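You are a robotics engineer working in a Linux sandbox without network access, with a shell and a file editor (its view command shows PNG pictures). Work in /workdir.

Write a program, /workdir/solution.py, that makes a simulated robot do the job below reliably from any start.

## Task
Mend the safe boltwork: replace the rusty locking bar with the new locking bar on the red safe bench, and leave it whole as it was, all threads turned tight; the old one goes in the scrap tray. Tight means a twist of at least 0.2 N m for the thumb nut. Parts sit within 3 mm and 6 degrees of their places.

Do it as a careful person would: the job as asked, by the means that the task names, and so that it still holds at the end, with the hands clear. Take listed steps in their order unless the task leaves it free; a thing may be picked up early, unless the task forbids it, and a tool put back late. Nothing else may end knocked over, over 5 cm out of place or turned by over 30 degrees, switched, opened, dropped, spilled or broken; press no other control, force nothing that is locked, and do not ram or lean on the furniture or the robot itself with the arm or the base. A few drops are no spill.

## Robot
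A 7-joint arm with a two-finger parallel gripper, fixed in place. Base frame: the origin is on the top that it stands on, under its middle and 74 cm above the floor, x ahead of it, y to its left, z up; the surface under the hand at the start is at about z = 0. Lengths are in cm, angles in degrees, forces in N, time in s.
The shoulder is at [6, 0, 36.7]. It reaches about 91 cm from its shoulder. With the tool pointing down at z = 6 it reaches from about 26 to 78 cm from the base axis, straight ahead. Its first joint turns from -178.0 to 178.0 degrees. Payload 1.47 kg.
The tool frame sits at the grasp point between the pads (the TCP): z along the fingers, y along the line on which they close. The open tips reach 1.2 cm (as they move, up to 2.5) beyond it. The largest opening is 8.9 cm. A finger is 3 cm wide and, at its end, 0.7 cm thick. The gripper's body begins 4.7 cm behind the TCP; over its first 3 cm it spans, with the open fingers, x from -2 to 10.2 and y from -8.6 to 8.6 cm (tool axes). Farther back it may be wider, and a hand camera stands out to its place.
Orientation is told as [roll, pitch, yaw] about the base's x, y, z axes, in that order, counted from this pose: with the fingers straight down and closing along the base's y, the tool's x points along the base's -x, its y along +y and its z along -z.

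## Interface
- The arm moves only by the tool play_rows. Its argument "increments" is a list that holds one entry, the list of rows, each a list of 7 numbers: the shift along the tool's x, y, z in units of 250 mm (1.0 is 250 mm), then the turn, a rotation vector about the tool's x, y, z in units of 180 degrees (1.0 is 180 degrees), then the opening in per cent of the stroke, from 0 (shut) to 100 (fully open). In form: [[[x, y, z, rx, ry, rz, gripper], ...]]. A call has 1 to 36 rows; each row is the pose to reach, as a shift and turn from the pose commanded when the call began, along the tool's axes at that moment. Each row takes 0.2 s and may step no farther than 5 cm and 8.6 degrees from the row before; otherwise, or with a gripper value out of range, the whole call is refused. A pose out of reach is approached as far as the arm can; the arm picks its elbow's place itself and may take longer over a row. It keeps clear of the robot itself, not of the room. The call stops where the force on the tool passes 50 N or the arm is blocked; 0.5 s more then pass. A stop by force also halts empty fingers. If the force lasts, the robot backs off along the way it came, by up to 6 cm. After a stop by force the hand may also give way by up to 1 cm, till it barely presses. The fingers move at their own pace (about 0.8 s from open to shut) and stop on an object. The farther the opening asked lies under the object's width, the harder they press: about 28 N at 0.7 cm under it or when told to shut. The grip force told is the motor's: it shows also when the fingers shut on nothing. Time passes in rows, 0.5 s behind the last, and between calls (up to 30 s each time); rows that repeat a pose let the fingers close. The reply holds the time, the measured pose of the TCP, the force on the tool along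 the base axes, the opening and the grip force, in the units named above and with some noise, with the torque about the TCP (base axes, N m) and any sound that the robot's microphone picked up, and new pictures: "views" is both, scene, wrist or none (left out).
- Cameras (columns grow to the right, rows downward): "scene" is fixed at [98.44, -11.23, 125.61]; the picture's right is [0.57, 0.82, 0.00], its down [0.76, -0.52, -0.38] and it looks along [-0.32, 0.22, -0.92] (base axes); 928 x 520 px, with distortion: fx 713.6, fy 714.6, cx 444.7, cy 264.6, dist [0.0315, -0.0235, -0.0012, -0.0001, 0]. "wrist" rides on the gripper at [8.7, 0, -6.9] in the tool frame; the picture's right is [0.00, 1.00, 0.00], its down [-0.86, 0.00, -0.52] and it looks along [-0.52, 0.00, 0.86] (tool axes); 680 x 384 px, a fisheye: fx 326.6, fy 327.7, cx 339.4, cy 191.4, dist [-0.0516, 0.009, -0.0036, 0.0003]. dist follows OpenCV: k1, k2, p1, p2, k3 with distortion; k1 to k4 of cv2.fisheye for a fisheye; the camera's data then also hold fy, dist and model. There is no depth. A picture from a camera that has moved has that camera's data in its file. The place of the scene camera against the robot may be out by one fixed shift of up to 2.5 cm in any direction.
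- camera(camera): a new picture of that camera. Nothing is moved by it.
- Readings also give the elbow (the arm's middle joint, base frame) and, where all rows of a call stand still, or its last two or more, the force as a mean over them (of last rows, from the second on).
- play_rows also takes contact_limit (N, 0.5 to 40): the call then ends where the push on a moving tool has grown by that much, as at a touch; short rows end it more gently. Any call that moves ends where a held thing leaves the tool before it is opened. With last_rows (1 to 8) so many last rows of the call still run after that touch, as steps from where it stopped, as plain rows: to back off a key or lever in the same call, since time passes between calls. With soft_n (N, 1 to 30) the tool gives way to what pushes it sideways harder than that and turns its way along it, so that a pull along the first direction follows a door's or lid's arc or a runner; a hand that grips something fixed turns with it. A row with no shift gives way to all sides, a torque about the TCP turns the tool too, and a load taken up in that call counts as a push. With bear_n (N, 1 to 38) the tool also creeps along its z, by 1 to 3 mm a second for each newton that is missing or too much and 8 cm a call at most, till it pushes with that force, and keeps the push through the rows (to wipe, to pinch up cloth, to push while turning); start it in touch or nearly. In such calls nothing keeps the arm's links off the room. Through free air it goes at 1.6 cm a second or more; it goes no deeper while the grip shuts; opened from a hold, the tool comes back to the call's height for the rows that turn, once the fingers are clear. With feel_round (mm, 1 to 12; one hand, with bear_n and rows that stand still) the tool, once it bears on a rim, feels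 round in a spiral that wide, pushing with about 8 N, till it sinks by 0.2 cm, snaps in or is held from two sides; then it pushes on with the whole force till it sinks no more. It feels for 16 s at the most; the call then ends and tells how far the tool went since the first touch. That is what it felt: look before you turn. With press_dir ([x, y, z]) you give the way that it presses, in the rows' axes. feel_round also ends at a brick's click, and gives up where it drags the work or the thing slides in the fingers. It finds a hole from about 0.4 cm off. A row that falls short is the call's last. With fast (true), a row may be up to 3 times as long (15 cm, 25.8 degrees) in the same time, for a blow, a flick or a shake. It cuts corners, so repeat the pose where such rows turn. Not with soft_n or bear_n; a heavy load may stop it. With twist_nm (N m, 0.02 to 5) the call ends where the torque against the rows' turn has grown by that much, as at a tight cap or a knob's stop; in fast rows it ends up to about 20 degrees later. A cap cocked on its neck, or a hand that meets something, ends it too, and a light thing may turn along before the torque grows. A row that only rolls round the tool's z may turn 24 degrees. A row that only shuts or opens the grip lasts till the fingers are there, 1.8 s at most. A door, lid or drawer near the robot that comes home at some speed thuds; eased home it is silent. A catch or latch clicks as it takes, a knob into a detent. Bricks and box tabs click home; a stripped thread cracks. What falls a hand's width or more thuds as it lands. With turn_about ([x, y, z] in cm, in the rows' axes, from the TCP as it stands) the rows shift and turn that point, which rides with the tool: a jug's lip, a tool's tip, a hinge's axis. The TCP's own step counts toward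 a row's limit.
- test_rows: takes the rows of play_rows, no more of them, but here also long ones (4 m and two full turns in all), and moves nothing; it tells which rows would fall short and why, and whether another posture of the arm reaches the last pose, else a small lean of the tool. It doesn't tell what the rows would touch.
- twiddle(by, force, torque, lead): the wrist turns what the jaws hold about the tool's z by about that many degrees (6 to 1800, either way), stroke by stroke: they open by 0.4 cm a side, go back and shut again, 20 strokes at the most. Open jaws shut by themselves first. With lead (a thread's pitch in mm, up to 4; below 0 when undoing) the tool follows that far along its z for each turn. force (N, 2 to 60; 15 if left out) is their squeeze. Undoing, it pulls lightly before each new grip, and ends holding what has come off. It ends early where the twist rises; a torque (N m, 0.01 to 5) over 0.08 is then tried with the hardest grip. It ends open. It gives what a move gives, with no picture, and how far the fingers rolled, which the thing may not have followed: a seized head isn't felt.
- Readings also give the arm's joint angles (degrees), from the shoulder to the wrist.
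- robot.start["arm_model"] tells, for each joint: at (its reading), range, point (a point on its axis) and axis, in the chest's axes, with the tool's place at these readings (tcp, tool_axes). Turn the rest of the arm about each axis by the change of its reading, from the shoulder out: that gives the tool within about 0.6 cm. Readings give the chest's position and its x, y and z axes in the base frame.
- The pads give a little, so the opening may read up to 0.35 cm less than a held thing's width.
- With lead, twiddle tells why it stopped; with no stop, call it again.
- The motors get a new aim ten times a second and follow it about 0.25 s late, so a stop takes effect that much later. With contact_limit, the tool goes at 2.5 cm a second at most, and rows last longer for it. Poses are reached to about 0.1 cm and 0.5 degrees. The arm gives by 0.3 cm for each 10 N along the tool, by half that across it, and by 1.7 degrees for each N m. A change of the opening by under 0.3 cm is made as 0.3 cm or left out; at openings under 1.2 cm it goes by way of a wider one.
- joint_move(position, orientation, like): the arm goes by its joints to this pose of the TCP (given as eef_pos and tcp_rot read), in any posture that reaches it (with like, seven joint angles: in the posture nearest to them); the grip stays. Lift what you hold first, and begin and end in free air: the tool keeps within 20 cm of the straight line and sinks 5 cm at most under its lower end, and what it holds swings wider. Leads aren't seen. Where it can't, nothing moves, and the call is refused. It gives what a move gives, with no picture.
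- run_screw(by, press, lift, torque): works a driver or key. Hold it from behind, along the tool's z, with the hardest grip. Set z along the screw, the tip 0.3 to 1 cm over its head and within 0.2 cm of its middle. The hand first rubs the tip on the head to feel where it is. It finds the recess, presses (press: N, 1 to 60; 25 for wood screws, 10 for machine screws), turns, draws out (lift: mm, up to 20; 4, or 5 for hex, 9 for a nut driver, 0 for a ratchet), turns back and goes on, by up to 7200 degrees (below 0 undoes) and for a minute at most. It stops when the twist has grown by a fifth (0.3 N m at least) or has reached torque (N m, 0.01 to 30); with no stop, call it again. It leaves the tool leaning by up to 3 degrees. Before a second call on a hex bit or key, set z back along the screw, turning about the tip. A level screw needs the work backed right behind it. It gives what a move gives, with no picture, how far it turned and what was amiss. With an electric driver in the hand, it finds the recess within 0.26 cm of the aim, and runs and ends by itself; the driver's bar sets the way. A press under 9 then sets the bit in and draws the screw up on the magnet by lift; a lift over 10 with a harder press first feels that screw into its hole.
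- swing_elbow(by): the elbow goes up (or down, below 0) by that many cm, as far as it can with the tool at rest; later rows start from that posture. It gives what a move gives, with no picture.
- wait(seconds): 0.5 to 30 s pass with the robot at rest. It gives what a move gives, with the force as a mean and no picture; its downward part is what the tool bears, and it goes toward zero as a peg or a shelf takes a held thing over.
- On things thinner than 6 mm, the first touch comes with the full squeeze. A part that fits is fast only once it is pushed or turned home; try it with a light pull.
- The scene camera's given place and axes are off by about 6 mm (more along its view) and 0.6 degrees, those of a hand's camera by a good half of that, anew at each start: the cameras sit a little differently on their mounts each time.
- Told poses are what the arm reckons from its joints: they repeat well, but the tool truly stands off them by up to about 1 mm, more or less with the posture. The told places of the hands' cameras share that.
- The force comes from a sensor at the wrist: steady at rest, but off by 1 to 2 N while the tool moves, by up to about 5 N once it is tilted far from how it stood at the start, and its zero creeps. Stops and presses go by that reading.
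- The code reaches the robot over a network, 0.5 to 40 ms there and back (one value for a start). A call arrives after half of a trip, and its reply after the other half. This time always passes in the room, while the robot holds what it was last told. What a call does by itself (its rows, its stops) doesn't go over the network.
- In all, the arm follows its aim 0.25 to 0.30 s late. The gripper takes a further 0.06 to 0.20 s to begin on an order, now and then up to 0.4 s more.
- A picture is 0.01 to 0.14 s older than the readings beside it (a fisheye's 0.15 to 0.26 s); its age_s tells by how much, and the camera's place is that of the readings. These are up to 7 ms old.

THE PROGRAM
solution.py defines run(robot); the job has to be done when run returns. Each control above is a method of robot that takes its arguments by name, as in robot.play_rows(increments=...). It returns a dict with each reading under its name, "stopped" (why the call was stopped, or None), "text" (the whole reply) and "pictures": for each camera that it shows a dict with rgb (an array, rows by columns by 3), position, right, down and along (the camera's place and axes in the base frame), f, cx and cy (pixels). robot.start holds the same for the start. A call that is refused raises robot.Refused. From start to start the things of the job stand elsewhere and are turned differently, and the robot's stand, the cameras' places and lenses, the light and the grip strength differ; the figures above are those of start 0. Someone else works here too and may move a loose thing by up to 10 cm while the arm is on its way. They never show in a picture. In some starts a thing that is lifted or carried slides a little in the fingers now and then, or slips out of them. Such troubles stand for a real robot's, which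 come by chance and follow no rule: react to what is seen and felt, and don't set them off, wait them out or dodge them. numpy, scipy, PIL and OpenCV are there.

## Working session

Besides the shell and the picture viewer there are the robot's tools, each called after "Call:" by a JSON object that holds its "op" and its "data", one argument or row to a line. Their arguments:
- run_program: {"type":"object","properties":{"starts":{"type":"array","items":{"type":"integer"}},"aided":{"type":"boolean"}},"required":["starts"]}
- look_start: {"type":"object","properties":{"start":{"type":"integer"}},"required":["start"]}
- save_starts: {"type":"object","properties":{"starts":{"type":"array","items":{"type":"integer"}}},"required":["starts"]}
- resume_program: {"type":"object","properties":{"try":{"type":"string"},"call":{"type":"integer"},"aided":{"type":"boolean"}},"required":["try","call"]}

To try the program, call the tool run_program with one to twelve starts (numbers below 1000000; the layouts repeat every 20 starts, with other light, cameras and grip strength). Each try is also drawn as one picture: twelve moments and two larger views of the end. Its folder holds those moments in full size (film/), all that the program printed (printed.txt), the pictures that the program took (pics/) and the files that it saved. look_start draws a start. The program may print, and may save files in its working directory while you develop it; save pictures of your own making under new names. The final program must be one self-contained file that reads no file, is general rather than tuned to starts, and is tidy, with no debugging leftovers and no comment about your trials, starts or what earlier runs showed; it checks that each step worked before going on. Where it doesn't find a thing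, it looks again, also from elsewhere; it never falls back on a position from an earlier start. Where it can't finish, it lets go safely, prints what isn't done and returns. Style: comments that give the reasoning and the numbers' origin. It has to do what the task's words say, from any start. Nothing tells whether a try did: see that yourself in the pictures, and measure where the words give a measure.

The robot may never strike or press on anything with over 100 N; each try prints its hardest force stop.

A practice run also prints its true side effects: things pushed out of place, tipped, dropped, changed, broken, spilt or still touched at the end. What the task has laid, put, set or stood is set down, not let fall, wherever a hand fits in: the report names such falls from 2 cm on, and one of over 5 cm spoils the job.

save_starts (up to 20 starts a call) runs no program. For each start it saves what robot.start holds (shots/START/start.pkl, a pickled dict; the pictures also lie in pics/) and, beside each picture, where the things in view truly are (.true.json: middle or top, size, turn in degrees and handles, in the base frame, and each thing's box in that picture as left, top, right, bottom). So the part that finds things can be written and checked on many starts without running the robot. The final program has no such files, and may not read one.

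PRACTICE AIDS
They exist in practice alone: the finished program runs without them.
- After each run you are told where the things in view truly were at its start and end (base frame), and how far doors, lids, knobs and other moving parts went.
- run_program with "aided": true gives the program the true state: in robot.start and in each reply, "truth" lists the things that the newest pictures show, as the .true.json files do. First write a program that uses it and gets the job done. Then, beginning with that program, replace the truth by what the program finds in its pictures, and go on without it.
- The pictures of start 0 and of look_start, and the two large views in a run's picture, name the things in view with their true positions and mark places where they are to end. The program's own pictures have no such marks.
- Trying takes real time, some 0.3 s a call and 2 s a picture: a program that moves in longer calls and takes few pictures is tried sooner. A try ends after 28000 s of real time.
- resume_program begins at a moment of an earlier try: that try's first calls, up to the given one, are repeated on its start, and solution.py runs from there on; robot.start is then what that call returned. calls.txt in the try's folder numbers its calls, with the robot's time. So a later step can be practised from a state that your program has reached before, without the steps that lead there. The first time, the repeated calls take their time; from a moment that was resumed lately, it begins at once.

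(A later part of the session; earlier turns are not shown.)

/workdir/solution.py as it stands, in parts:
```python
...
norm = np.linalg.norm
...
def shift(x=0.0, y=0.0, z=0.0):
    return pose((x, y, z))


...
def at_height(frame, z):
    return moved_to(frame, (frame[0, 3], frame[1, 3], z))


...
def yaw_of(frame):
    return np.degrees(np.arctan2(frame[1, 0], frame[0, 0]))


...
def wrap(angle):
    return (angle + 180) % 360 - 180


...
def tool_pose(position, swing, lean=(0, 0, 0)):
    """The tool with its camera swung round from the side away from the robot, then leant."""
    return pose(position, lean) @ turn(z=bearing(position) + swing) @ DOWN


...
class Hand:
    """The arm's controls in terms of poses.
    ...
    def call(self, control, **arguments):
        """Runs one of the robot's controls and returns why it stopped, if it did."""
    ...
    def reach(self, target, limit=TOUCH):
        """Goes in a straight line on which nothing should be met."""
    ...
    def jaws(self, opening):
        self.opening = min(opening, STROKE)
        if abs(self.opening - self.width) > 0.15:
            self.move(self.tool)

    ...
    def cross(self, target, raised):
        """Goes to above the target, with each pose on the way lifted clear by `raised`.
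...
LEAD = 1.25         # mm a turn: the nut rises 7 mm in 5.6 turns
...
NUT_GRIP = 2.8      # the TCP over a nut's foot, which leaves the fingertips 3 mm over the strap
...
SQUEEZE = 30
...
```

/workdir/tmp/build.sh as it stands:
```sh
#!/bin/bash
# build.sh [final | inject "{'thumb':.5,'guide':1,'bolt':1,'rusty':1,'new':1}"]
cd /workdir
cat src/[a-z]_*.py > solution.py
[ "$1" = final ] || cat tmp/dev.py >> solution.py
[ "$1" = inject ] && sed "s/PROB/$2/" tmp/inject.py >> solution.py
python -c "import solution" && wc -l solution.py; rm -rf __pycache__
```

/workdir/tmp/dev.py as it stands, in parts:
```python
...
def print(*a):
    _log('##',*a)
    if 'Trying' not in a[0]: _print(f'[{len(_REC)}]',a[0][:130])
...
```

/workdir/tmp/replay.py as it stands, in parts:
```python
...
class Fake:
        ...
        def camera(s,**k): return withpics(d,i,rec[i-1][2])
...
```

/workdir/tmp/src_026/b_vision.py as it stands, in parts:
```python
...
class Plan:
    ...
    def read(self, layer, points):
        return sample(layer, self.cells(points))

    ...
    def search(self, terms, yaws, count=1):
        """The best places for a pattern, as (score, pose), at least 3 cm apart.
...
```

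View /workdir/runs/027_start95/film.png

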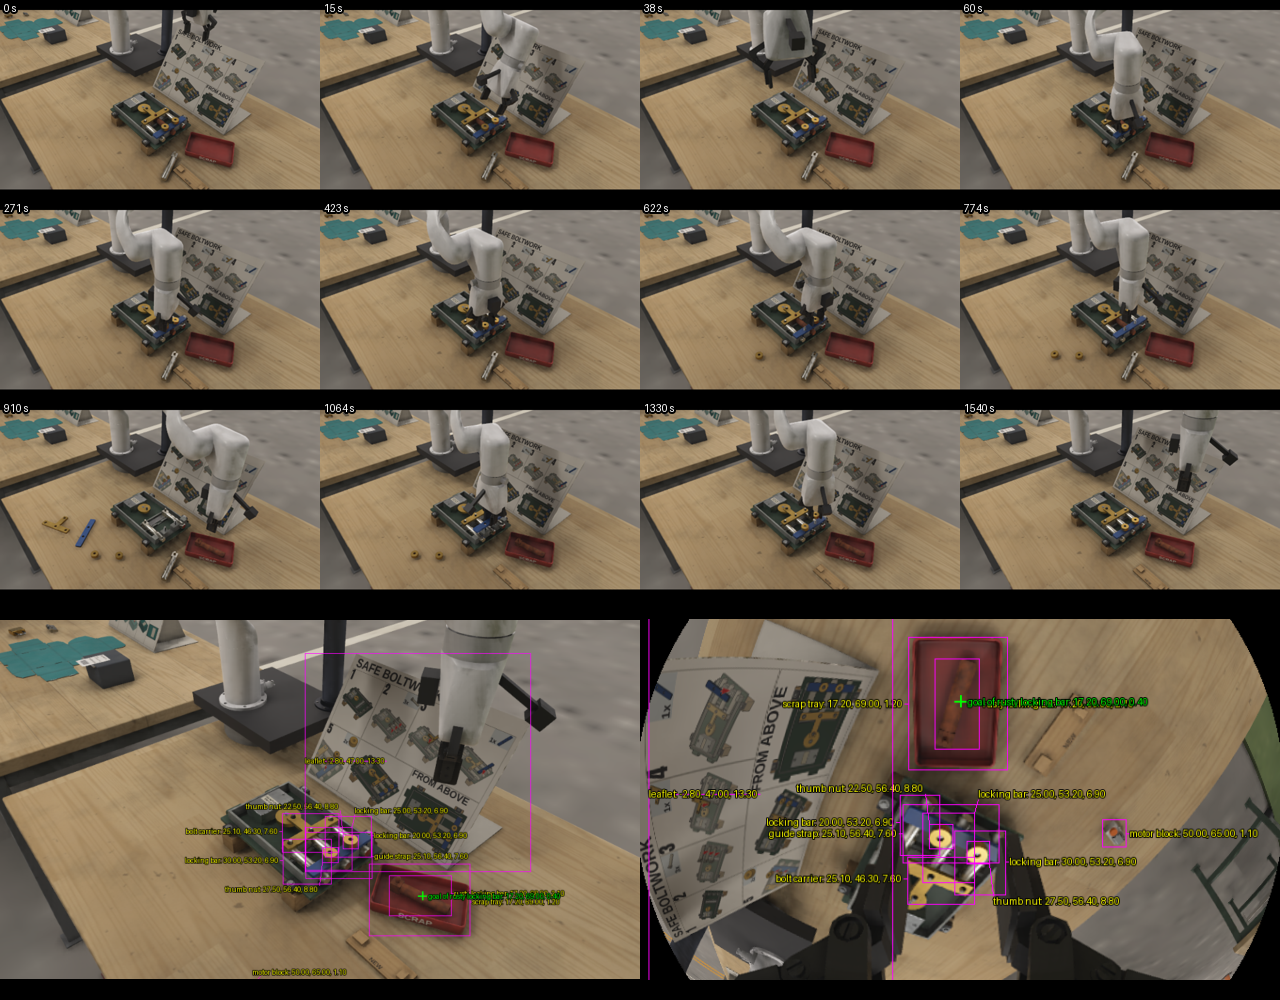

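```bash
cd /workdir && for f in $(grep -l "too hard" runs/*/log.txt); do echo "== $f"; grep -B3 -A7 "## .*too hard" $f | cut -c1-170; done; python - <<'E'
import glob,re,collections
c=collections.Counter();e=collections.Counter()
for f in sorted(glob.glob('/workdir/runs/0*/log.txt')):
    n=0
    for l in open(f):
        m=re.search(r'twiddle (\S+) \S+ \S+ (.*)',l)
        if m:
            n+=1
            if m[2]!='None': c[(m[2][:22],n)]+=1;n=0
print(sorted(c.items()))
E
```

```text
== runs/009_start36/log.txt
[33 125] twiddle -911.0 11.06 3.71 None
[36 200] twiddle -900.0 11.41 3.71 None
[39 253] twiddle -414.0 11.7 3.68 it turns too hard, or the strokes slip, at about 0.47 N m
[39 253] ## Trying again: turning the thumb nut ended early: it turns too hard, or the strokes slip, at about 0.47 N m.
[44 261]  see thumb nut True [0.79] [-0.  -2.5  8.7 -0.2  0. ] err [-0.07 -0.08  0.01] yaw -1 truetilt 0 0.0
[48 329] twiddle -383.0 11.63 3.81 None
[51 339] twiddle -160.0 12.01 2.59 it has come off its thread and is still held
[53 340]  held thumb nut slid 0.15 [0.  0.  2.8] tilt 0.0 err [ 0.03 -0.06 -0.07] yaw -88 truetilt 0 0.7
[60 356]  held thumb nut slid 0.03 [0.  0.  2.8] tilt 0.0 err [-0.05 -0.07 -0.08] yaw -88 truetilt 0 0.6
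[62 361]  lower thumb nut -0.03 [ -9.  -16.5   0.  -44.6   0. ]
[69 374]  see thumb nut True [0.87] [ -9.  -16.6   0.  -44.7   0. ] err [-0.03 -0.1   0.  ] yaw -88 truetilt 0 0.0
--
[78 460] twiddle -911.0 11.08 3.71 None
[81 535] twiddle -900.0 11.56 3.71 None
[84 589] twiddle -413.0 11.56 3.68 it turns too hard, or the strokes slip, at about 0.50 N m
[84 589] ## Trying again: turning the thumb nut ended early: it turns too hard, or the strokes slip, at about 0.50 N m.
[89 598]  see thumb nut True [0.74] [-0.   2.5  8.7  0.2  0. ] err [-0.01 -0.06  0.  ] yaw -5 truetilt 0 0.0
[93 620] twiddle -191.0 12.08 2.4 it has come off its thread and is still held
[95 622]  held thumb nut slid 0.26 [-0.25  0.    2.8 ] tilt 2.86 err [ 0.18  0.08 -0.18] yaw 24 truetilt 1 0.8
[102 638]  held thumb nut slid 0.06 [-0.25  0.    2.8 ] tilt 2.86 err [-0.21 -0.   -0.21] yaw 24 truetilt 2 0.6
[104 643]  lower thumb nut -0.14 [-18.  -18.    0.  -52.2   0. ]
[111 657]  see thumb nut True [0.88] [-17.9 -18.3   0.  -52.2   0. ] err [-0.01 -0.09  0.  ] yaw 24 truetilt 0 0.0
[115 663]  see guide strap True [0.78] [-0.  -0.   7.2  0.3  0. ] err [-0.01 -0.12 -0.05] yaw 0 truetilt 0 0.0
== runs/010_start36/log.txt
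[62 364] twiddle -911.0 11.11 3.71 None
[65 439] twiddle -900.0 11.53 3.71 None
[68 492] twiddle -363.0 11.65 3.65 it turns too hard, or the strokes slip, at about 0.44 N m
[68 492] ## Trying again: turning the thumb nut ended early: it turns too hard, or the strokes slip, at about 0.44 N m.
[73 500]  see thumb nut True [0.72] [-0.   2.5  8.7 -0.1  0. ] err [ 0.02 -0.02  0.01] yaw -6 truetilt 0 0.1
[77 523] twiddle -191.0 12.07 2.56 it has come off its thread and is still held
[79 526]  held thumb nut  [ 0. -0.  0.] turn -0.0 err [ 0.06 -0.02 -0.13] yaw 4 truetilt 1
[84 543]  lower thumb nut -0.17 [-15.  -16.5   0.  -48.5   0. ]
[91 557]  see thumb nut True [0.88] [-15.  -16.6   0.  -48.4   0. ] err [ 0.02 -0.02  0.  ] yaw 5 truetilt 0 0.1
[95 563]  see guide strap True [0.79] [-0.  -0.   7.2 -0.1  0. ] err [ 0.01 -0.12 -0.04] yaw -0 truetilt 0 0.1
[95 563]  grip guide strap [ 0.  -0.   2.6] [ -0.   0. -90.] [0.43 3.6 ] 0.0
== runs/015_start44/log.txt
[35 124] twiddle -910.0 11.16 3.72 None
[38 199] twiddle -900.0 11.5 3.72 None
[41 253] twiddle -413.0 11.7 3.69 it turns too hard, or the strokes slip, at about 0.47 N m
[41 253] ## Trying again: turning the thumb nut ended early: it turns too hard, or the strokes slip, at about 0.47 N m.
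[46 261]  see thumb nut True 1.40(1.38)/0 [-0.1 -2.5  8.7 -0.   0. ] err [-0.06 -0.03  0.01] yaw -10 truetilt 0 0.1
[50 335] twiddle -352.0 11.61 3.69 None
[53 346] twiddle -250.0 12.1 2.55 it has come off its thread and is still held
[58 359] INJECT thumb nut [ -1.7 -17.7   6.6] 0.0
[58 359] ## Trying again: the thumb nut has left the fingers.
[67 374]  survey thumb nut False 0.33(0.33)/1 0.32(0.30)/0 -0.01(0.29)/2 0.5
[67 374]  survey thumb nut True 1.28(1.33)/0 1.12(1.27)/2 1.10(1.19)/1 [  1.4 -21.3  -0.  -45.3   0. ]  1.3
== runs/015_start49/log.txt
[40 198] twiddle -720.0 11.49 3.72 None
[43 262] twiddle -720.0 11.68 3.72 None
[46 309] twiddle -182.0 11.66 3.72 it turns too hard, or the strokes slip, at about 0.40 N m
[46 309] ## Trying again: turning the thumb nut ended early: it turns too hard, or the strokes slip, at about 0.40 N m.
[51 317]  see thumb nut True 1.36(1.34)/0 [-0.  -2.5  8.7 -0.5  0. ] err [-0.06 -0.01  0.03] yaw 177 truetilt 0 0.0
[55 393] twiddle -487.0 11.64 3.81 None
[58 412] twiddle -181.0 11.91 2.57 it has come off its thread and is still held
[62 423] INJECT thumb nut [ 8.9 -8.8  7.3] 0.0
[62 423] ## Trying again: the thumb nut has left the fingers.
[72 439]  survey thumb nut False 0.22(0.22)/1 0.20(0.18)/0 -0.11(0.19)/2 0.4
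[72 439]  survey thumb nut True 1.02(1.02)/1 0.77(0.87)/2 0.67(0.86)/0 [ 5.3 -7.6  1.3  4.  90. ] err [-0.45  0.06  0.08] yaw -89 truetilt 90 1.3
== runs/017_start65/log.txt
[37 129] twiddle -910.0 11.08 3.73 None
[40 204] twiddle -900.0 11.33 3.73 None
[43 258] twiddle -413.0 11.51 3.67 it turns too hard, or the strokes slip, at about 0.49 N m
[43 258] ## Trying again: turning the thumb nut ended early: it turns too hard, or the strokes slip, at about 0.49 N m.
[48 267]  see thumb nut True 1.32(1.30)/0 [-0.  -2.6  8.8 -0.5  0. ] err [-0.12 -0.01  0.09] yaw -8 truetilt 0 0.1
[52 334] twiddle -353.0 11.61 3.8 None
[55 398] twiddle -860.0 11.83 3.92 None
[58 473] twiddle -379.0 11.64 3.75 None
[61 482] twiddle -160.0 12.24 2.55 it has come off its thread and is still held
[69 498]  held thumb nut  [ 0.  0. -0.] turn 0.0 err [ 0.06 -0.09  0.09] yaw -35 truetilt 1
[71 502]  lower thumb nut 0.14 [  4.5 -15.    0.    5.6   0. ]
--
[88 597] twiddle -910.0 11.11 3.73 None
[91 673] twiddle -900.0 11.38 3.73 None
[94 727] twiddle -403.0 11.66 3.67 it turns too hard, or the strokes slip, at about 0.49 N m
[94 727] ## Trying again: turning the thumb nut ended early: it turns too hard, or the strokes slip, at about 0.49 N m.
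[99 736]  see thumb nut True 1.33(1.31)/0 [0.1 2.4 8.7 0.6 0. ] err [-0.09  0.01  0.04] yaw -11 truetilt 0 0.1
[103 792] twiddle -367.0 12.15 2.6 it has come off its thread and is still held
[109 803]  held thumb nut  [ 0. -0.  0.] turn -0.0 err [-0.06  0.02  0.06] yaw -136 truetilt 1
[111 807]  lower thumb nut 0.08 [ 6.  -1.5  0.  19.2  0. ]
[118 821]  see thumb nut True 1.42(1.40)/0 1.21(1.21)/1 1.12(1.42)/3 0.91(0.91)/2 [ 5.9 -1.5 -0.  19.1  0. ] err [-0.1   0.04  0.  ] yaw -137 truetilt 0 0.6
[122 828]  see guide strap True 1.25(1.23)/0 [ 0.  -0.1  7.3 -0.5  0. ] err [-0.09  0.01  0.06] yaw 0 truetilt 0 0.1
[122 828]  grip guide strap 2.2 [-0.   0.   2.6] lean 0 [0.22 3.6 ] 0.0
[(('it has come off its th', 1), 4), (('it has come off its th', 2), 3), (('it has come off its th', 3), 119), (('it has come off its th', 4), 14), (('it turns too hard, or ', 3), 6), (('it turns too hard, or ', 4), 1), (('the twist at the wrist', 1), 1), (('the twist at the wrist', 3), 87), (('the twist at the wrist', 4), 7)]
```

```bash
cd /workdir && cp solution.py tmp/final_026.py && cat >> solution.py <<'E'


def run(robot):
    hand = Hand(robot)
    def nuts():
        return [t for t in robot.camera(camera="wrist")["truth"] if t["name"] == "thumb nut"]
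    for centre in [np.array(t["centre"]) for t in nuts()]:
        def yaw():
            near = [t["yaw"] for t in nuts() if norm(t["centre"] - centre) < 1]
            return near[0] if near else None
        hand.jaws(3.8)
        on = tool_pose((*centre[:2], 8.0 + NUT_GRIP), 0)
        hand.cross(on, lambda t: at_height(t, max(t[2, 3], 18)))
        hand.reach(shift(z=3) @ on); hand.reach(on); hand.reach(on)
        print("nut", centre, "yaw", yaw(), "zero", hand.reading["ft_torque"])
        hand.jaws(0)
        out = []
        for i in range(24):
            hand.call("play_rows", increments=[[[0, 0, 0, 0, 0, 0.6 / 180, 0]] * 3])
            tq = hand.reading["ft_torque"][2]
            out.append((round(float(wrap(yaw_of(hand.tool) - yaw_of(on))), 1), tq, yaw()))
            if abs(tq) > 0.42:
                break
        print(out)
        hand.jaws(3.8)
        hand.reach(shift(z=7) @ on)
E
tail -2 runs/026_start84/calls.txt
```

```text
381 1349.0 s camera
382 1351.2 s play_rows
```

Call:
{"op": "resume_program", "data": {
  "try": "026_start84",
  "call": 382,
  "aided": true
}}

```text
start 84: the program ran to its end; ended at 1425 s after 87 calls; force stops 0; side effects: none; picture: runs/028_start84/film.png
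truly, at the start (base frame, cm): locking bar middle [55.3, 20.0, 6.9], turned 45.0 degrees; locking bar middle [71.2, 22.1, 1.7], turned 100.0 degrees; locking bar middle [48.2, 27.0, 6.9], turned 45.0 degrees; bolt carrier middle [46.8, 18.6, 7.6], turned 45.0 degrees; guide strap middle [54.0, 25.8, 7.6], turned 45.0 degrees; thumb nut middle [55.8, 24.0, 8.8], turned 45.0 degrees; thumb nut middle [52.2, 27.5, 8.8], turned 45.0 degrees; rusty locking bar middle [51.8, 23.5, 6.9], turned 45.0 degrees; scrap tray top [54.6, 37.8, 0.4], turned -121.0 degrees; leaflet middle [24.5, 47.8, 13.3], turned 42.0 degrees; scrap tray middle [54.6, 37.8, 1.2], turned -121.0 degrees
truly, at the end (base frame, cm): locking bar middle [55.3, 20.0, 6.9], turned 45.0 degrees; locking bar middle [51.8, 23.6, 6.9], turned 45.0 degrees; locking bar middle [48.2, 27.0, 6.9], turned 45.0 degrees; bolt carrier middle [46.8, 18.6, 7.6], turned 45.0 degrees; guide strap middle [54.1, 25.8, 7.6], turned 45.0 degrees; thumb nut middle [55.8, 24.0, 8.8], turned 38.0 degrees; thumb nut middle [52.2, 27.5, 8.8], turned 50.0 degrees; rusty locking bar middle [54.5, 37.8, 2.1], turned 44.0 degrees; scrap tray top [54.6, 37.8, 0.4], turned -121.0 degrees; scrap tray middle [54.6, 37.8, 1.2], turned -121.0 degrees; motor block middle [77.8, 14.2, 1.1], turned 31.0 degrees; leaflet middle [24.5, 47.8, 13.3], turned 42.0 degrees
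nut [55.8 24.   8.8] yaw 46.0 zero [0.1, -0.21, -0.01]
[(-0.8, 0.04, 46.0), (-1.3, 0.08, 46.0), (-1.7, 0.09, 46.0), (-2.0, 0.2, 46.0), (-2.8, 0.11, 46.0), (-3.2, 0.08, 45.0), (-3.9, 0.2, 45.0), (-4.2, 0.12, 45.0), (-4.9, 0.17, 44.0), (-5.6, 0.26, 44.0), (-6.2, 0.33, 43.0), (-6.8, 0.25, 43.0), (-7.4, 0.26, 42.0), (-8.0, 0.3, 42.0), (-8.6, 0.38, 41.0), (-9.2, 0.14, 41.0), (-9.8, 0.35, 41.0), (-10.3, 0.19, 40.0), (-10.8, 0.37, 40.0), (-11.3, 0.29, 39.0), (-11.9, 0.29, 39.0), (-12.4, 0.28, 39.0), (-13.0, 0.25, 38.0), (-13.6, 0.35, 38.0)]
nut [52.2 27.5  8.8] yaw 52.0 zero [0.07, -0.2, -0.01]
[(-0.4, -0.02, 52.0), (-0.8, -0.04, 52.0), (-1.4, 0.22, 52.0), (-2.0, 0.21, 52.0), (-2.7, 0.13, 52.0), (-3.2, 0.29, 51.0), (-3.7, 0.39, 51.0), (-4.3, 0.26, 51.0), (-4.8, 0.36, 51.0), (-5.3, 0.19, 50.0), (-6.0, 0.48, 50.0)]
```

```bash
cd /workdir && cp tmp/final_026.py solution.py && cat >> solution.py <<'E'


def run(robot):
    hand = Hand(robot)
    def nuts():
        return [t for t in robot.camera(camera="wrist")["truth"] if t["name"] == "thumb nut"]
    N = nuts()
    print(N[0], {k: v for k, v in robot.start.items() if k in ('text',)})
    print('rest', [robot.wait(seconds=0.5)["ft_torque"][2] for _ in range(8)], [robot.wait(seconds=3)["ft_torque"][2] for _ in range(5)])
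    for k, centre in enumerate([np.array(t["centre"]) for t in N]):
        def yaw():
            near = [t["yaw"] for t in nuts() if norm(t["centre"] - centre) < 1]
            return near[0] if near else None
        hand.jaws(3.8)
        on = tool_pose((*centre[:2], 8.0 + NUT_GRIP), 40)
        hand.cross(on, lambda t: at_height(t, max(t[2, 3], 18)))
        hand.reach(shift(z=3) @ on); hand.reach(on); hand.reach(on)
        print("nut", centre, "yaw", yaw(), "zero", [robot.wait(seconds=1)["ft_torque"][2] for _ in range(4)])
        hand.jaws(0)
        print("shut", hand.reading["grip_force"], hand.reading["ft_force"], [robot.wait(seconds=1)["ft_torque"][2] for _ in range(4)])
        for i in range(22):
            step = 1.5 if i < 8 else 5
            hand.call("play_rows", increments=[[[0, 0, 0, 0, 0, step / 180, 0]]])
            tq = [hand.reading["ft_torque"][2]] + [robot.wait(seconds=1)["ft_torque"][2] for _ in range(3)]
            print(round(float(wrap(yaw_of(hand.tool) - yaw_of(on))), 1), yaw(), tq, hand.reading.get("heard") or "")
        hand.jaws(3.8)
        hand.reach(shift(z=7) @ hand.tool)
E
```

```text
(no output)
```

Call:
{"op": "resume_program", "data": {
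  "try": "026_start84",
  "call": 382,
  "aided": true
}}

```text
start 84: the program ran to its end; ended at 1674 s after 266 calls; force stops 0; side effects: none; picture: runs/029_start84/film.png
truly, at the start (base frame, cm): locking bar middle [55.3, 20.0, 6.9], turned 45.0 degrees; locking bar middle [71.2, 22.1, 1.7], turned 100.0 degrees; locking bar middle [48.2, 27.0, 6.9], turned 45.0 degrees; bolt carrier middle [46.8, 18.6, 7.6], turned 45.0 degrees; guide strap middle [54.0, 25.8, 7.6], turned 45.0 degrees; thumb nut middle [55.8, 24.0, 8.8], turned 45.0 degrees; thumb nut middle [52.2, 27.5, 8.8], turned 45.0 degrees; rusty locking bar middle [51.8, 23.5, 6.9], turned 45.0 degrees; scrap tray top [54.6, 37.8, 0.4], turned -121.0 degrees; leaflet middle [24.5, 47.8, 13.3], turned 42.0 degrees; scrap tray middle [54.6, 37.8, 1.2], turned -121.0 degrees
truly, at the end (base frame, cm): locking bar middle [55.3, 20.0, 6.9], turned 45.0 degrees; locking bar middle [51.8, 23.6, 6.9], turned 45.0 degrees; locking bar middle [48.2, 27.0, 6.9], turned 45.0 degrees; bolt carrier middle [46.8, 18.6, 7.6], turned 45.0 degrees; guide strap middle [54.0, 25.8, 7.6], turned 45.0 degrees; thumb nut middle [55.8, 24.0, 8.8], turned 36.0 degrees; thumb nut middle [52.2, 27.5, 8.8], turned 48.0 degrees; rusty locking bar middle [54.5, 37.8, 2.1], turned 44.0 degrees; scrap tray top [54.6, 37.8, 0.4], turned -121.0 degrees; scrap tray middle [54.6, 37.8, 1.2], turned -121.0 degrees; motor block middle [77.8, 14.2, 1.1], turned 31.0 degrees; leaflet middle [24.5, 47.8, 13.3], turned 42.0 degrees
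6, 2.6, 1.6], 'yaw': 46.0, 'tilt': 0, 'foot_top_z': [8.0, 9.6]} {'text': "time_s: 1351.2\neef_pos: [54.44, 37.44, 29.98]\ntcp_rot: [0.2, 0.0, -102.0]\nft_force: [-1.6, -0.4, -0.7]\nmean force: [-1.82, -0.62, -0.58]\nft_torque: [0.07, -0.25, -0.01]\nwidth: 3.8\ngrip_force: 0.1\njoint angles: [22.9, 30.5, 19.9, 81.8, -10.7, 69.5, -34.0]\nelbow: [22.9, 9.12, 59.51]\njoints allow a turn about the tool's z of: [220.0, -150.0]\nchest position: [-0.0, 0.01, 36.7]\nchest axes: [[1.0, 0.0, 0.0], [0.0, 1.0, 0.0], [0.0, 0.0, 1.0]]"}
rest [-0.01, -0.01, -0.01, -0.01, -0.01, -0.01, -0.01, -0.01] [-0.01, -0.01, -0.01, -0.01, -0.01]
nut [55.8 24.   8.8] yaw 46.0 zero [-0.01, -0.01, -0.01, -0.01]
shut 27.7 [-1.1, -1.1, -0.2] [0.05, 0.17, 0.25, 0.27]
-0.9 44.0 [0.35, 0.01, -0.02, -0.05] 
-2.3 42.0 [0.39, 0.23, 0.21, 0.01] 
-3.7 41.0 [0.3, 0.16, 0.21, 0.01] 
-5.3 39.0 [0.44, 0.34, 0.13, 0.15] 
-6.5 38.0 [0.46, 0.18, 0.04, 0.26] 
-8.4 37.0 [0.38, 0.31, 0.1, 0.12] 
-9.9 37.0 [0.39, 0.16, 0.1, 0.12] 
-11.7 36.0 [0.33, 0.2, 0.18, 0.3] 
-16.4 36.0 [0.24, 0.28, 0.23, 0.23] 
-21.5 35.0 [0.3, 0.0, 0.21, 0.04] 
-26.5 35.0 [0.17, 0.18, -0.09, 0.13] 
-31.6 35.0 [0.12, 0.02, 0.09, -0.11] 
-36.9 36.0 [0.07, -0.15, -0.16, -0.21] 
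-41.9 36.0 [0.03, -0.18, -0.22, -0.15] 
-47.0 37.0 [-0.04, -0.15, -0.19, -0.17] 
-51.5 37.0 [0.24, 0.15, -0.1, -0.1] 
-56.1 36.0 [0.37, 0.16, 0.17, 0.23] 
-61.5 36.0 [0.32, 0.11, 0.17, 0.14] 
-66.6 35.0 [0.27, 0.25, 0.23, 0.15] 
-71.6 35.0 [0.22, 0.04, 0.05, 0.12] 
-76.8 35.0 [0.15, -0.03, -0.07, 0.03] 
-81.7 35.0 [0.09, 0.07, 0.04, -0.03] 
nut [52.2 27.5  8.8] yaw 52.0 zero [-0.01, -0.01, -0.01, -0.01]
shut 28.0 [-0.5, -1.6, -0.8] [0.24, 0.29, 0.32, 0.28]
-0.8 51.0 [0.4, 0.14, 0.29, 0.26] 
-2.2 50.0 [0.38, 0.31, 0.15, 0.21] 
-3.8 50.0 [0.39, 0.12, 0.27, 0.09] 
-5.1 49.0 [0.39, 0.15, 0.22, 0.28] 
-6.8 49.0 [0.37, 0.11, 0.05, 0.28] 
-8.2 48.0 [0.26, 0.26, 0.05, 0.25] 
-9.7 48.0 [0.33, 0.21, 0.1, 0.27] 
-11.1 48.0 [0.28, 0.09, 0.19, 0.2] 
-16.6 48.0 [0.14, 0.14, 0.17, -0.03] 
-21.4 48.0 [0.19, -0.05, -0.09, 0.03] 
-26.7 48.0 [0.13, 0.1, -0.03, -0.1] 
-31.5 48.0 [0.08, 0.05, -0.02, -0.21] 
-36.8 48.0 [0.0, -0.07, -0.19, -0.04] 
-42.3 49.0 [-0.11, -0.09, -0.04, -0.04] 
-46.2 48.0 [0.42, 0.29, 0.27, 0.08] 
-50.9 48.0 [0.42, 0.17, 0.25, 0.05] 
-56.2 48.0 [0.29, 0.14, 0.14, 0.1] 
-61.5 47.0 [0.26, 0.22, 0.21, 0.13] 
-66.6 47.0 [0.19, 0.07, -0.02, 0.02] 
-71.8 47.0 [0.13, 0.09, -0.01, -0.12] 
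-76.7 47.0 [0.07, 0.04, 0.03, -0.07] 
-81.8 48.0 [0.02, -0.17, -0.03, -0.03]
```

```bash
cd /workdir && cp tmp/final_026.py solution.py && cat >> solution.py <<'E'


def run(robot):
    hand = Hand(robot)
    def nuts():
        return [t for t in robot.camera(camera="wrist")["truth"] if t["name"] == "thumb nut"]
    centre = np.array(nuts()[0]["centre"])
    def yaw():
        near = [t["yaw"] for t in nuts() if norm(t["centre"] - centre) < 1]
        return near[0] if near else None
    hand.jaws(3.8)
    on = tool_pose((*centre[:2], 8.0 + NUT_GRIP), 0)
    hand.cross(on, lambda t: at_height(t, max(t[2, 3], 18)))
    hand.reach(shift(z=3) @ on); hand.reach(on); hand.reach(on)
    def tw(**k):
        s = hand.call("twiddle", force=SQUEEZE, **k); hand.opening = hand.width
        r = (yaw(), hand.reading.get('fingers rolled'), '' if 'asked for' in s else s[:60], hand.reading.get("heard") or "")
        hand.reach(on)
        return ' '.join(str(x) for x in r if x != '')
    rng = np.random.default_rng(1)
    for t in (0.05, 0.1, 0.1, 0.15, 0.2, 0.2, 0.2, 0.25, 0.3, .35, .35, .35, .35, .35, .35, .35, .35, 0.4, 0.4, 0.45, 0.45, 0.45, 0.5, 0.5, 0.6, 0.7, 0.9):
        a = tw(by=-float(rng.integers(70, 150)), lead=-LEAD)
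        print(t, '| loose', a, '| tight', tw(by=1800, lead=LEAD, torque=t), '| again', tw(by=1800, lead=LEAD, torque=t))
E
```

```text
(no output)
```

Call:
{"op": "resume_program", "data": {
  "try": "026_start84",
  "call": 382,
  "aided": true
}}

```text
start 84: the program crashed; ended at 3159 s after 239 calls; force stops 0; side effects: sd strap is still touched; picture: runs/030_start84/film.png
truly, at the start (base frame, cm): locking bar middle [55.3, 20.0, 6.9], turned 45.0 degrees; locking bar middle [71.2, 22.1, 1.7], turned 100.0 degrees; locking bar middle [48.2, 27.0, 6.9], turned 45.0 degrees; bolt carrier middle [46.8, 18.6, 7.6], turned 45.0 degrees; guide strap middle [54.0, 25.8, 7.6], turned 45.0 degrees; thumb nut middle [55.8, 24.0, 8.8], turned 45.0 degrees; thumb nut middle [52.2, 27.5, 8.8], turned 45.0 degrees; rusty locking bar middle [51.8, 23.5, 6.9], turned 45.0 degrees; scrap tray top [54.6, 37.8, 0.4], turned -121.0 degrees; leaflet middle [24.5, 47.8, 13.3], turned 42.0 degrees; scrap tray middle [54.6, 37.8, 1.2], turned -121.0 degrees
truly, at the end (base frame, cm): locking bar middle [55.3, 20.0, 6.9], turned 45.0 degrees; locking bar middle [51.8, 23.6, 6.9], turned 45.0 degrees; locking bar middle [48.2, 27.0, 6.9], turned 45.0 degrees; bolt carrier middle [46.8, 18.6, 7.6], turned 45.0 degrees; guide strap middle [54.1, 25.8, 7.6], turned 45.0 degrees; thumb nut middle [55.8, 24.0, 8.8], turned 29.0 degrees; thumb nut middle [52.2, 27.5, 8.8], turned 53.0 degrees; rusty locking bar middle [54.5, 37.8, 2.1], turned 44.0 degrees; scrap tray top [54.6, 37.8, 0.4], turned -121.0 degrees; scrap tray middle [54.6, 37.8, 1.2], turned -121.0 degrees; motor block middle [77.8, 14.2, 1.1], turned 31.0 degrees; leaflet middle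 [24.5, 47.8, 13.3], turned 42.0 degrees
0.05 | loose 153.0 -107.0 | tight 44.0 63.0 | again 45.0 1.0
0.1 | loose 156.0 -110.0 | tight 46.0 94.0 | again 48.0 0.0
0.1 | loose 178.0 -130.0 | tight 48.0 124.0 | again 47.0 0.0
0.15 | loose -167.0 -146.0 | tight 42.0 140.0 | again 42.0 1.0
0.2 | loose 114.0 -72.0 | tight 45.0 63.0 | again 44.0 1.0
0.2 | loose 128.0 -81.0 | tight 36.0 102.0 | again 36.0 10.0
0.2 | loose 136.0 -135.0 | tight 36.0 102.0 | again 36.0 11.0
0.25 | loose 152.0 -145.0 | tight 46.0 119.0 | again 41.0 1.0
0.3 | loose 136.0 -89.0 | tight 36.0 101.0 | again 36.0 11.0
0.35 | loose 95.0 -94.0 | tight 38.0 54.0 | again 38.0 10.0
0.35 | loose 140.0 -139.0 | tight 34.0 101.0 | again 34.0 11.0
0.35 | loose 35.0 -103.0 | tight 34.0 191.0 | again 33.0 371.0
0.35 | loose 34.0 -91.0 | tight 34.0 11.0 | again 33.0 11.0
0.35 | loose 35.0 -136.0 | tight 35.0 11.0 | again 35.0 10.0
0.35 | loose 90.0 -90.0 | tight 38.0 54.0 | again 37.0 10.0
0.35 | loose 109.0 -102.0 | tight 39.0 63.0 | again 38.0 10.0
0.35 | loose 128.0 -121.0 | tight 37.0 100.0 | again 35.0 373.0
0.4 | loose 114.0 -113.0 | tight 36.0 94.0 | again 36.0 11.0
0.4 | loose 77.0 -76.0 | tight 31.0 518.0 | again 31.0 20.0
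0.45 | loose 32.0 -72.0 | tight 31.0 121.0 | again 31.0 348.0
0.45 | loose 32.0 -139.0 | tight 30.0 860.0 | again 30.0 121.0
0.45 | loose 31.0 -130.0 | tight 31.0 120.0 | again 30.0 121.0
0.5 | loose 31.0 -137.0 | tight 31.0 230.0 | again 30.0 127.0
0.5 | loose 31.0 -113.0 | tight 31.0 218.0 | again 30.0 127.0
0.6 | loose 31.0 -135.0 | tight 30.0 458.0 it turns too hard, or the strokes slip, at about 0.56 N m | again 29.0 458.0 it turns too hard, or the strokes slip, at about 0.52 N m
Traceback (most recent call last):
  File "solution.py", line 1890, in run
    print(t, '| loose', a, '| tight', tw(by=1800, lead=LEAD, torque=t), '| again', tw(by=1800, lead=LEAD, torque=t))
                                                                                   ~~^^^^^^^^^^^^^^^^^^^^^^^^^^^^^^
  File "solution.py", line 1885, in tw
    hand.reach(on)
    ~~~~~~~~~~^^^^
  File "solution.py", line 806, in reach
    raise Trouble("the hand was stopped short of its aim")
<run_path>.Trouble: the hand was stopped short of its aim
```

```bash
cd /workdir; cp tmp/final_026.py solution.py && cat >> solution.py <<'E'


def run(robot):
    hand = Hand(robot)
    def nuts():
        return [t for t in robot.camera(camera="wrist")["truth"] if t["name"] == "thumb nut"]
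    centre = np.array(nuts()[0]["centre"])
    def yaw():
        near = [t["yaw"] for t in nuts() if norm(t["centre"] - centre) < 1]
        return near[0] if near else None
    hand.jaws(3.8)
    on = tool_pose((*centre[:2], 8.0 + NUT_GRIP), 0)
    hand.cross(on, lambda t: at_height(t, max(t[2, 3], 18)))
    hand.reach(shift(z=3) @ on); hand.reach(on); hand.reach(on)
    for rep in range(2):
        hand.call("twiddle", force=60, by=-40 - 10 * rep, lead=-LEAD); hand.opening = hand.width
        hand.reach(on)
        print('loose', yaw())
        hand.jaws(0)
        S = collections.defaultdict(list)
        for i in range(90):
            hand.call("play_rows", increments=[[[0, 0, 0, 0, 0, 0.7 / 180, 0]]], views="wrist")
            y = [t["yaw"] for t in hand.reading["truth"] if t["name"] == "thumb nut" and norm(t["centre"] - centre) < 1][0]
            S[y].append(hand.reading["ft_torque"][2])
            if y <= 40: break
        print(' '.join(f"{y:.0f}:{np.mean(v):.2f}/{max(v):.2f}" for y, v in sorted(S.items(), reverse=True)))
        hand.jaws(3.8)
        hand.reach(on)
    hand.reach(shift(z=7) @ hand.tool)
E
```

```text
(no output)
```

Call:
{"op": "resume_program", "data": {
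  "try": "026_start84",
  "call": 382,
  "aided": true
}}

```text
start 84: the program ran to its end; ended at 1524 s after 179 calls; force stops 0; side effects: none; picture: runs/031_start84/film.png
truly, at the start (base frame, cm): locking bar middle [55.3, 20.0, 6.9], turned 45.0 degrees; locking bar middle [71.2, 22.1, 1.7], turned 100.0 degrees; locking bar middle [48.2, 27.0, 6.9], turned 45.0 degrees; bolt carrier middle [46.8, 18.6, 7.6], turned 45.0 degrees; guide strap middle [54.0, 25.8, 7.6], turned 45.0 degrees; thumb nut middle [55.8, 24.0, 8.8], turned 45.0 degrees; thumb nut middle [52.2, 27.5, 8.8], turned 45.0 degrees; rusty locking bar middle [51.8, 23.5, 6.9], turned 45.0 degrees; scrap tray top [54.6, 37.8, 0.4], turned -121.0 degrees; leaflet middle [24.5, 47.8, 13.3], turned 42.0 degrees; scrap tray middle [54.6, 37.8, 1.2], turned -121.0 degrees
truly, at the end (base frame, cm): locking bar middle [55.3, 20.0, 6.9], turned 45.0 degrees; locking bar middle [51.8, 23.6, 6.9], turned 45.0 degrees; locking bar middle [48.2, 27.0, 6.9], turned 45.0 degrees; bolt carrier middle [46.8, 18.6, 7.6], turned 45.0 degrees; guide strap middle [54.1, 25.8, 7.6], turned 45.0 degrees; thumb nut middle [55.8, 24.0, 8.8], turned 40.0 degrees; thumb nut middle [52.2, 27.5, 8.8], turned 52.0 degrees; rusty locking bar middle [54.5, 37.8, 2.1], turned 44.0 degrees; scrap tray top [54.6, 37.8, 0.4], turned -121.0 degrees; scrap tray middle [54.6, 37.8, 1.2], turned -121.0 degrees; motor block middle [77.8, 14.2, 1.1], turned 31.0 degrees; leaflet middle [24.5, 47.8, 13.3], turned 42.0 degrees
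loose 86.0
91:-0.04/-0.04 90:0.01/0.01 89:0.01/0.01 88:0.01/0.01 87:0.01/0.01 86:-0.01/0.01 85:0.01/0.01 84:0.00/0.00 83:0.00/0.00 82:0.01/0.01 81:0.01/0.01 80:0.01/0.01 79:0.01/0.01 78:0.01/0.01 77:0.01/0.01 76:0.01/0.01 75:0.01/0.01 74:0.02/0.02 73:0.01/0.02 72:0.02/0.02 71:0.01/0.01 70:0.01/0.01 69:0.01/0.01 68:0.01/0.01 67:0.00/0.00 66:0.01/0.01 65:0.01/0.01 64:0.01/0.01 63:0.01/0.01 62:0.01/0.01 61:0.01/0.01 60:0.01/0.01 59:0.01/0.01 58:0.01/0.01 57:0.02/0.02 56:0.01/0.02 55:0.01/0.01 54:0.01/0.01 53:0.05/0.05 52:0.08/0.08 51:-0.04/-0.04 50:0.13/0.16 49:0.13/0.13 48:0.20/0.20 47:0.21/0.22 46:0.28/0.28 45:0.18/0.19 44:0.27/0.32 43:0.29/0.29 42:0.35/0.35 41:0.37/0.42 40:0.41/0.41
loose 96.0
92:0.01/0.01 91:0.01/0.01 90:0.01/0.01 89:0.01/0.01 88:0.00/0.00 87:0.01/0.01 86:0.00/0.00 85:0.01/0.01 84:0.00/0.00 83:0.01/0.01 82:0.01/0.01 81:0.01/0.01 80:0.01/0.01 79:0.01/0.01 78:0.01/0.01 77:0.01/0.01 76:0.01/0.02 75:0.01/0.01 74:0.01/0.01 73:0.01/0.01 72:0.00/0.00 71:0.01/0.01 70:0.01/0.01 69:0.01/0.01 68:0.01/0.01 67:0.02/0.02 66:0.01/0.01 65:0.01/0.01 64:0.00/0.00 63:0.00/0.00 62:0.01/0.01 61:0.01/0.01 60:0.01/0.02 59:0.02/0.02 58:0.02/0.02 57:0.02/0.02 56:0.01/0.01 55:0.01/0.01 54:-0.04/-0.04 53:-0.07/-0.05 52:0.00/0.00 51:0.11/0.12 50:0.11/0.12 49:0.18/0.18 48:0.19/0.19 47:0.23/0.24 46:0.21/0.21 45:0.27/0.30 44:0.28/0.32 43:0.31/0.31 42:0.39/0.39 41:0.43/0.44 40:0.23/0.23
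```

```bash
cd /workdir; python - <<'E'
import glob,pickle,numpy as np
for d in sorted(glob.glob('runs/023_*'))+sorted(glob.glob('runs/014_*')):
    fs=sorted(glob.glob(d+'/rec.[0-9]'))
    if not fs: continue
    st,R=pickle.loads(b''.join(open(f,'rb').read() for f in fs))
    out=[]
    for i,(n,k,o) in enumerate(R):
        if n=='twiddle' and isinstance(o,dict) and 'asked for' in (o['stopped'] or ''):
            p=np.array(o['eef_pos'][:2]);ys=[]
            for n2,k2,o2 in R[i:]:
                if isinstance(o2,dict) and o2.get('pictures'):
                    ys+=[t['yaw'] for t in o2.get('truth') or [] if t['name']=='thumb nut' and np.linalg.norm(np.array(t['centre'][:2])-p)<1]
            out.append((ys[0],ys[-1],len(ys)) if ys else None)
    g=max(o.get('grip_force',0) for n,k,o in R if isinstance(o,dict))
    print(d,out,'grip',g)
    if out and d.endswith('72'): print([o['text'] for n,k,o in R if n=='twiddle'][-1])
E
```

```text
runs/023_start72 [(-107.0, -106.0, 53), (139.0, 139.0, 6)] grip 28.5
time_s: 1893.4
eef_pos: [17.46, 56.36, 10.48]
tcp_rot: [0.2, 0.6, -20.5]
ft_force: [0.1, -1.0, -0.8]
mean force: [-0.07, -1.15, -0.69]
ft_torque: [0.15, 0.02, -0.01]
width: 3.72
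grip_force: 0.1
joint angles: [46.2, 45.3, 37.0, 101.1, -35.8, 45.6, -58.7]
elbow: [20.19, 19.41, 54.31]
chest position: [0.0, 0.02, 36.7]
chest axes: [[1.0, 0.0, 0.0], [0.0, 1.0, 0.0], [0.0, 0.0, 1.0]]
fingers rolled: 421.0
strokes: 9
stopped: the twist at the wrist rose to the torque asked for
runs/023_start73 [(77.0, 77.0, 36), (107.0, 107.0, 6)] grip 28.7
runs/023_start74 [(-150.0, -150.0, 24), (-74.0, -74.0, 6)] grip 28.9
runs/023_start75 [] grip 28.5
runs/023_start76 [(42.0, 42.0, 16), (20.0, 20.0, 6)] grip 28.5
runs/023_start77 [] grip 28.6
runs/023_start78 [(-13.0, -13.0, 25), (-113.0, -113.0, 6)] grip 28.6
runs/023_start79 [(-148.0, -148.0, 26), (126.0, 126.0, 6)] grip 23.7
runs/023_start81 [] grip 24.4
runs/023_start82 [(-11.0, -11.0, 44), (-22.0, -22.0, 6)] grip 29.0
runs/023_start83 [(14.0, 14.0, 33), (19.0, 19.0, 6)] grip 25.5
```

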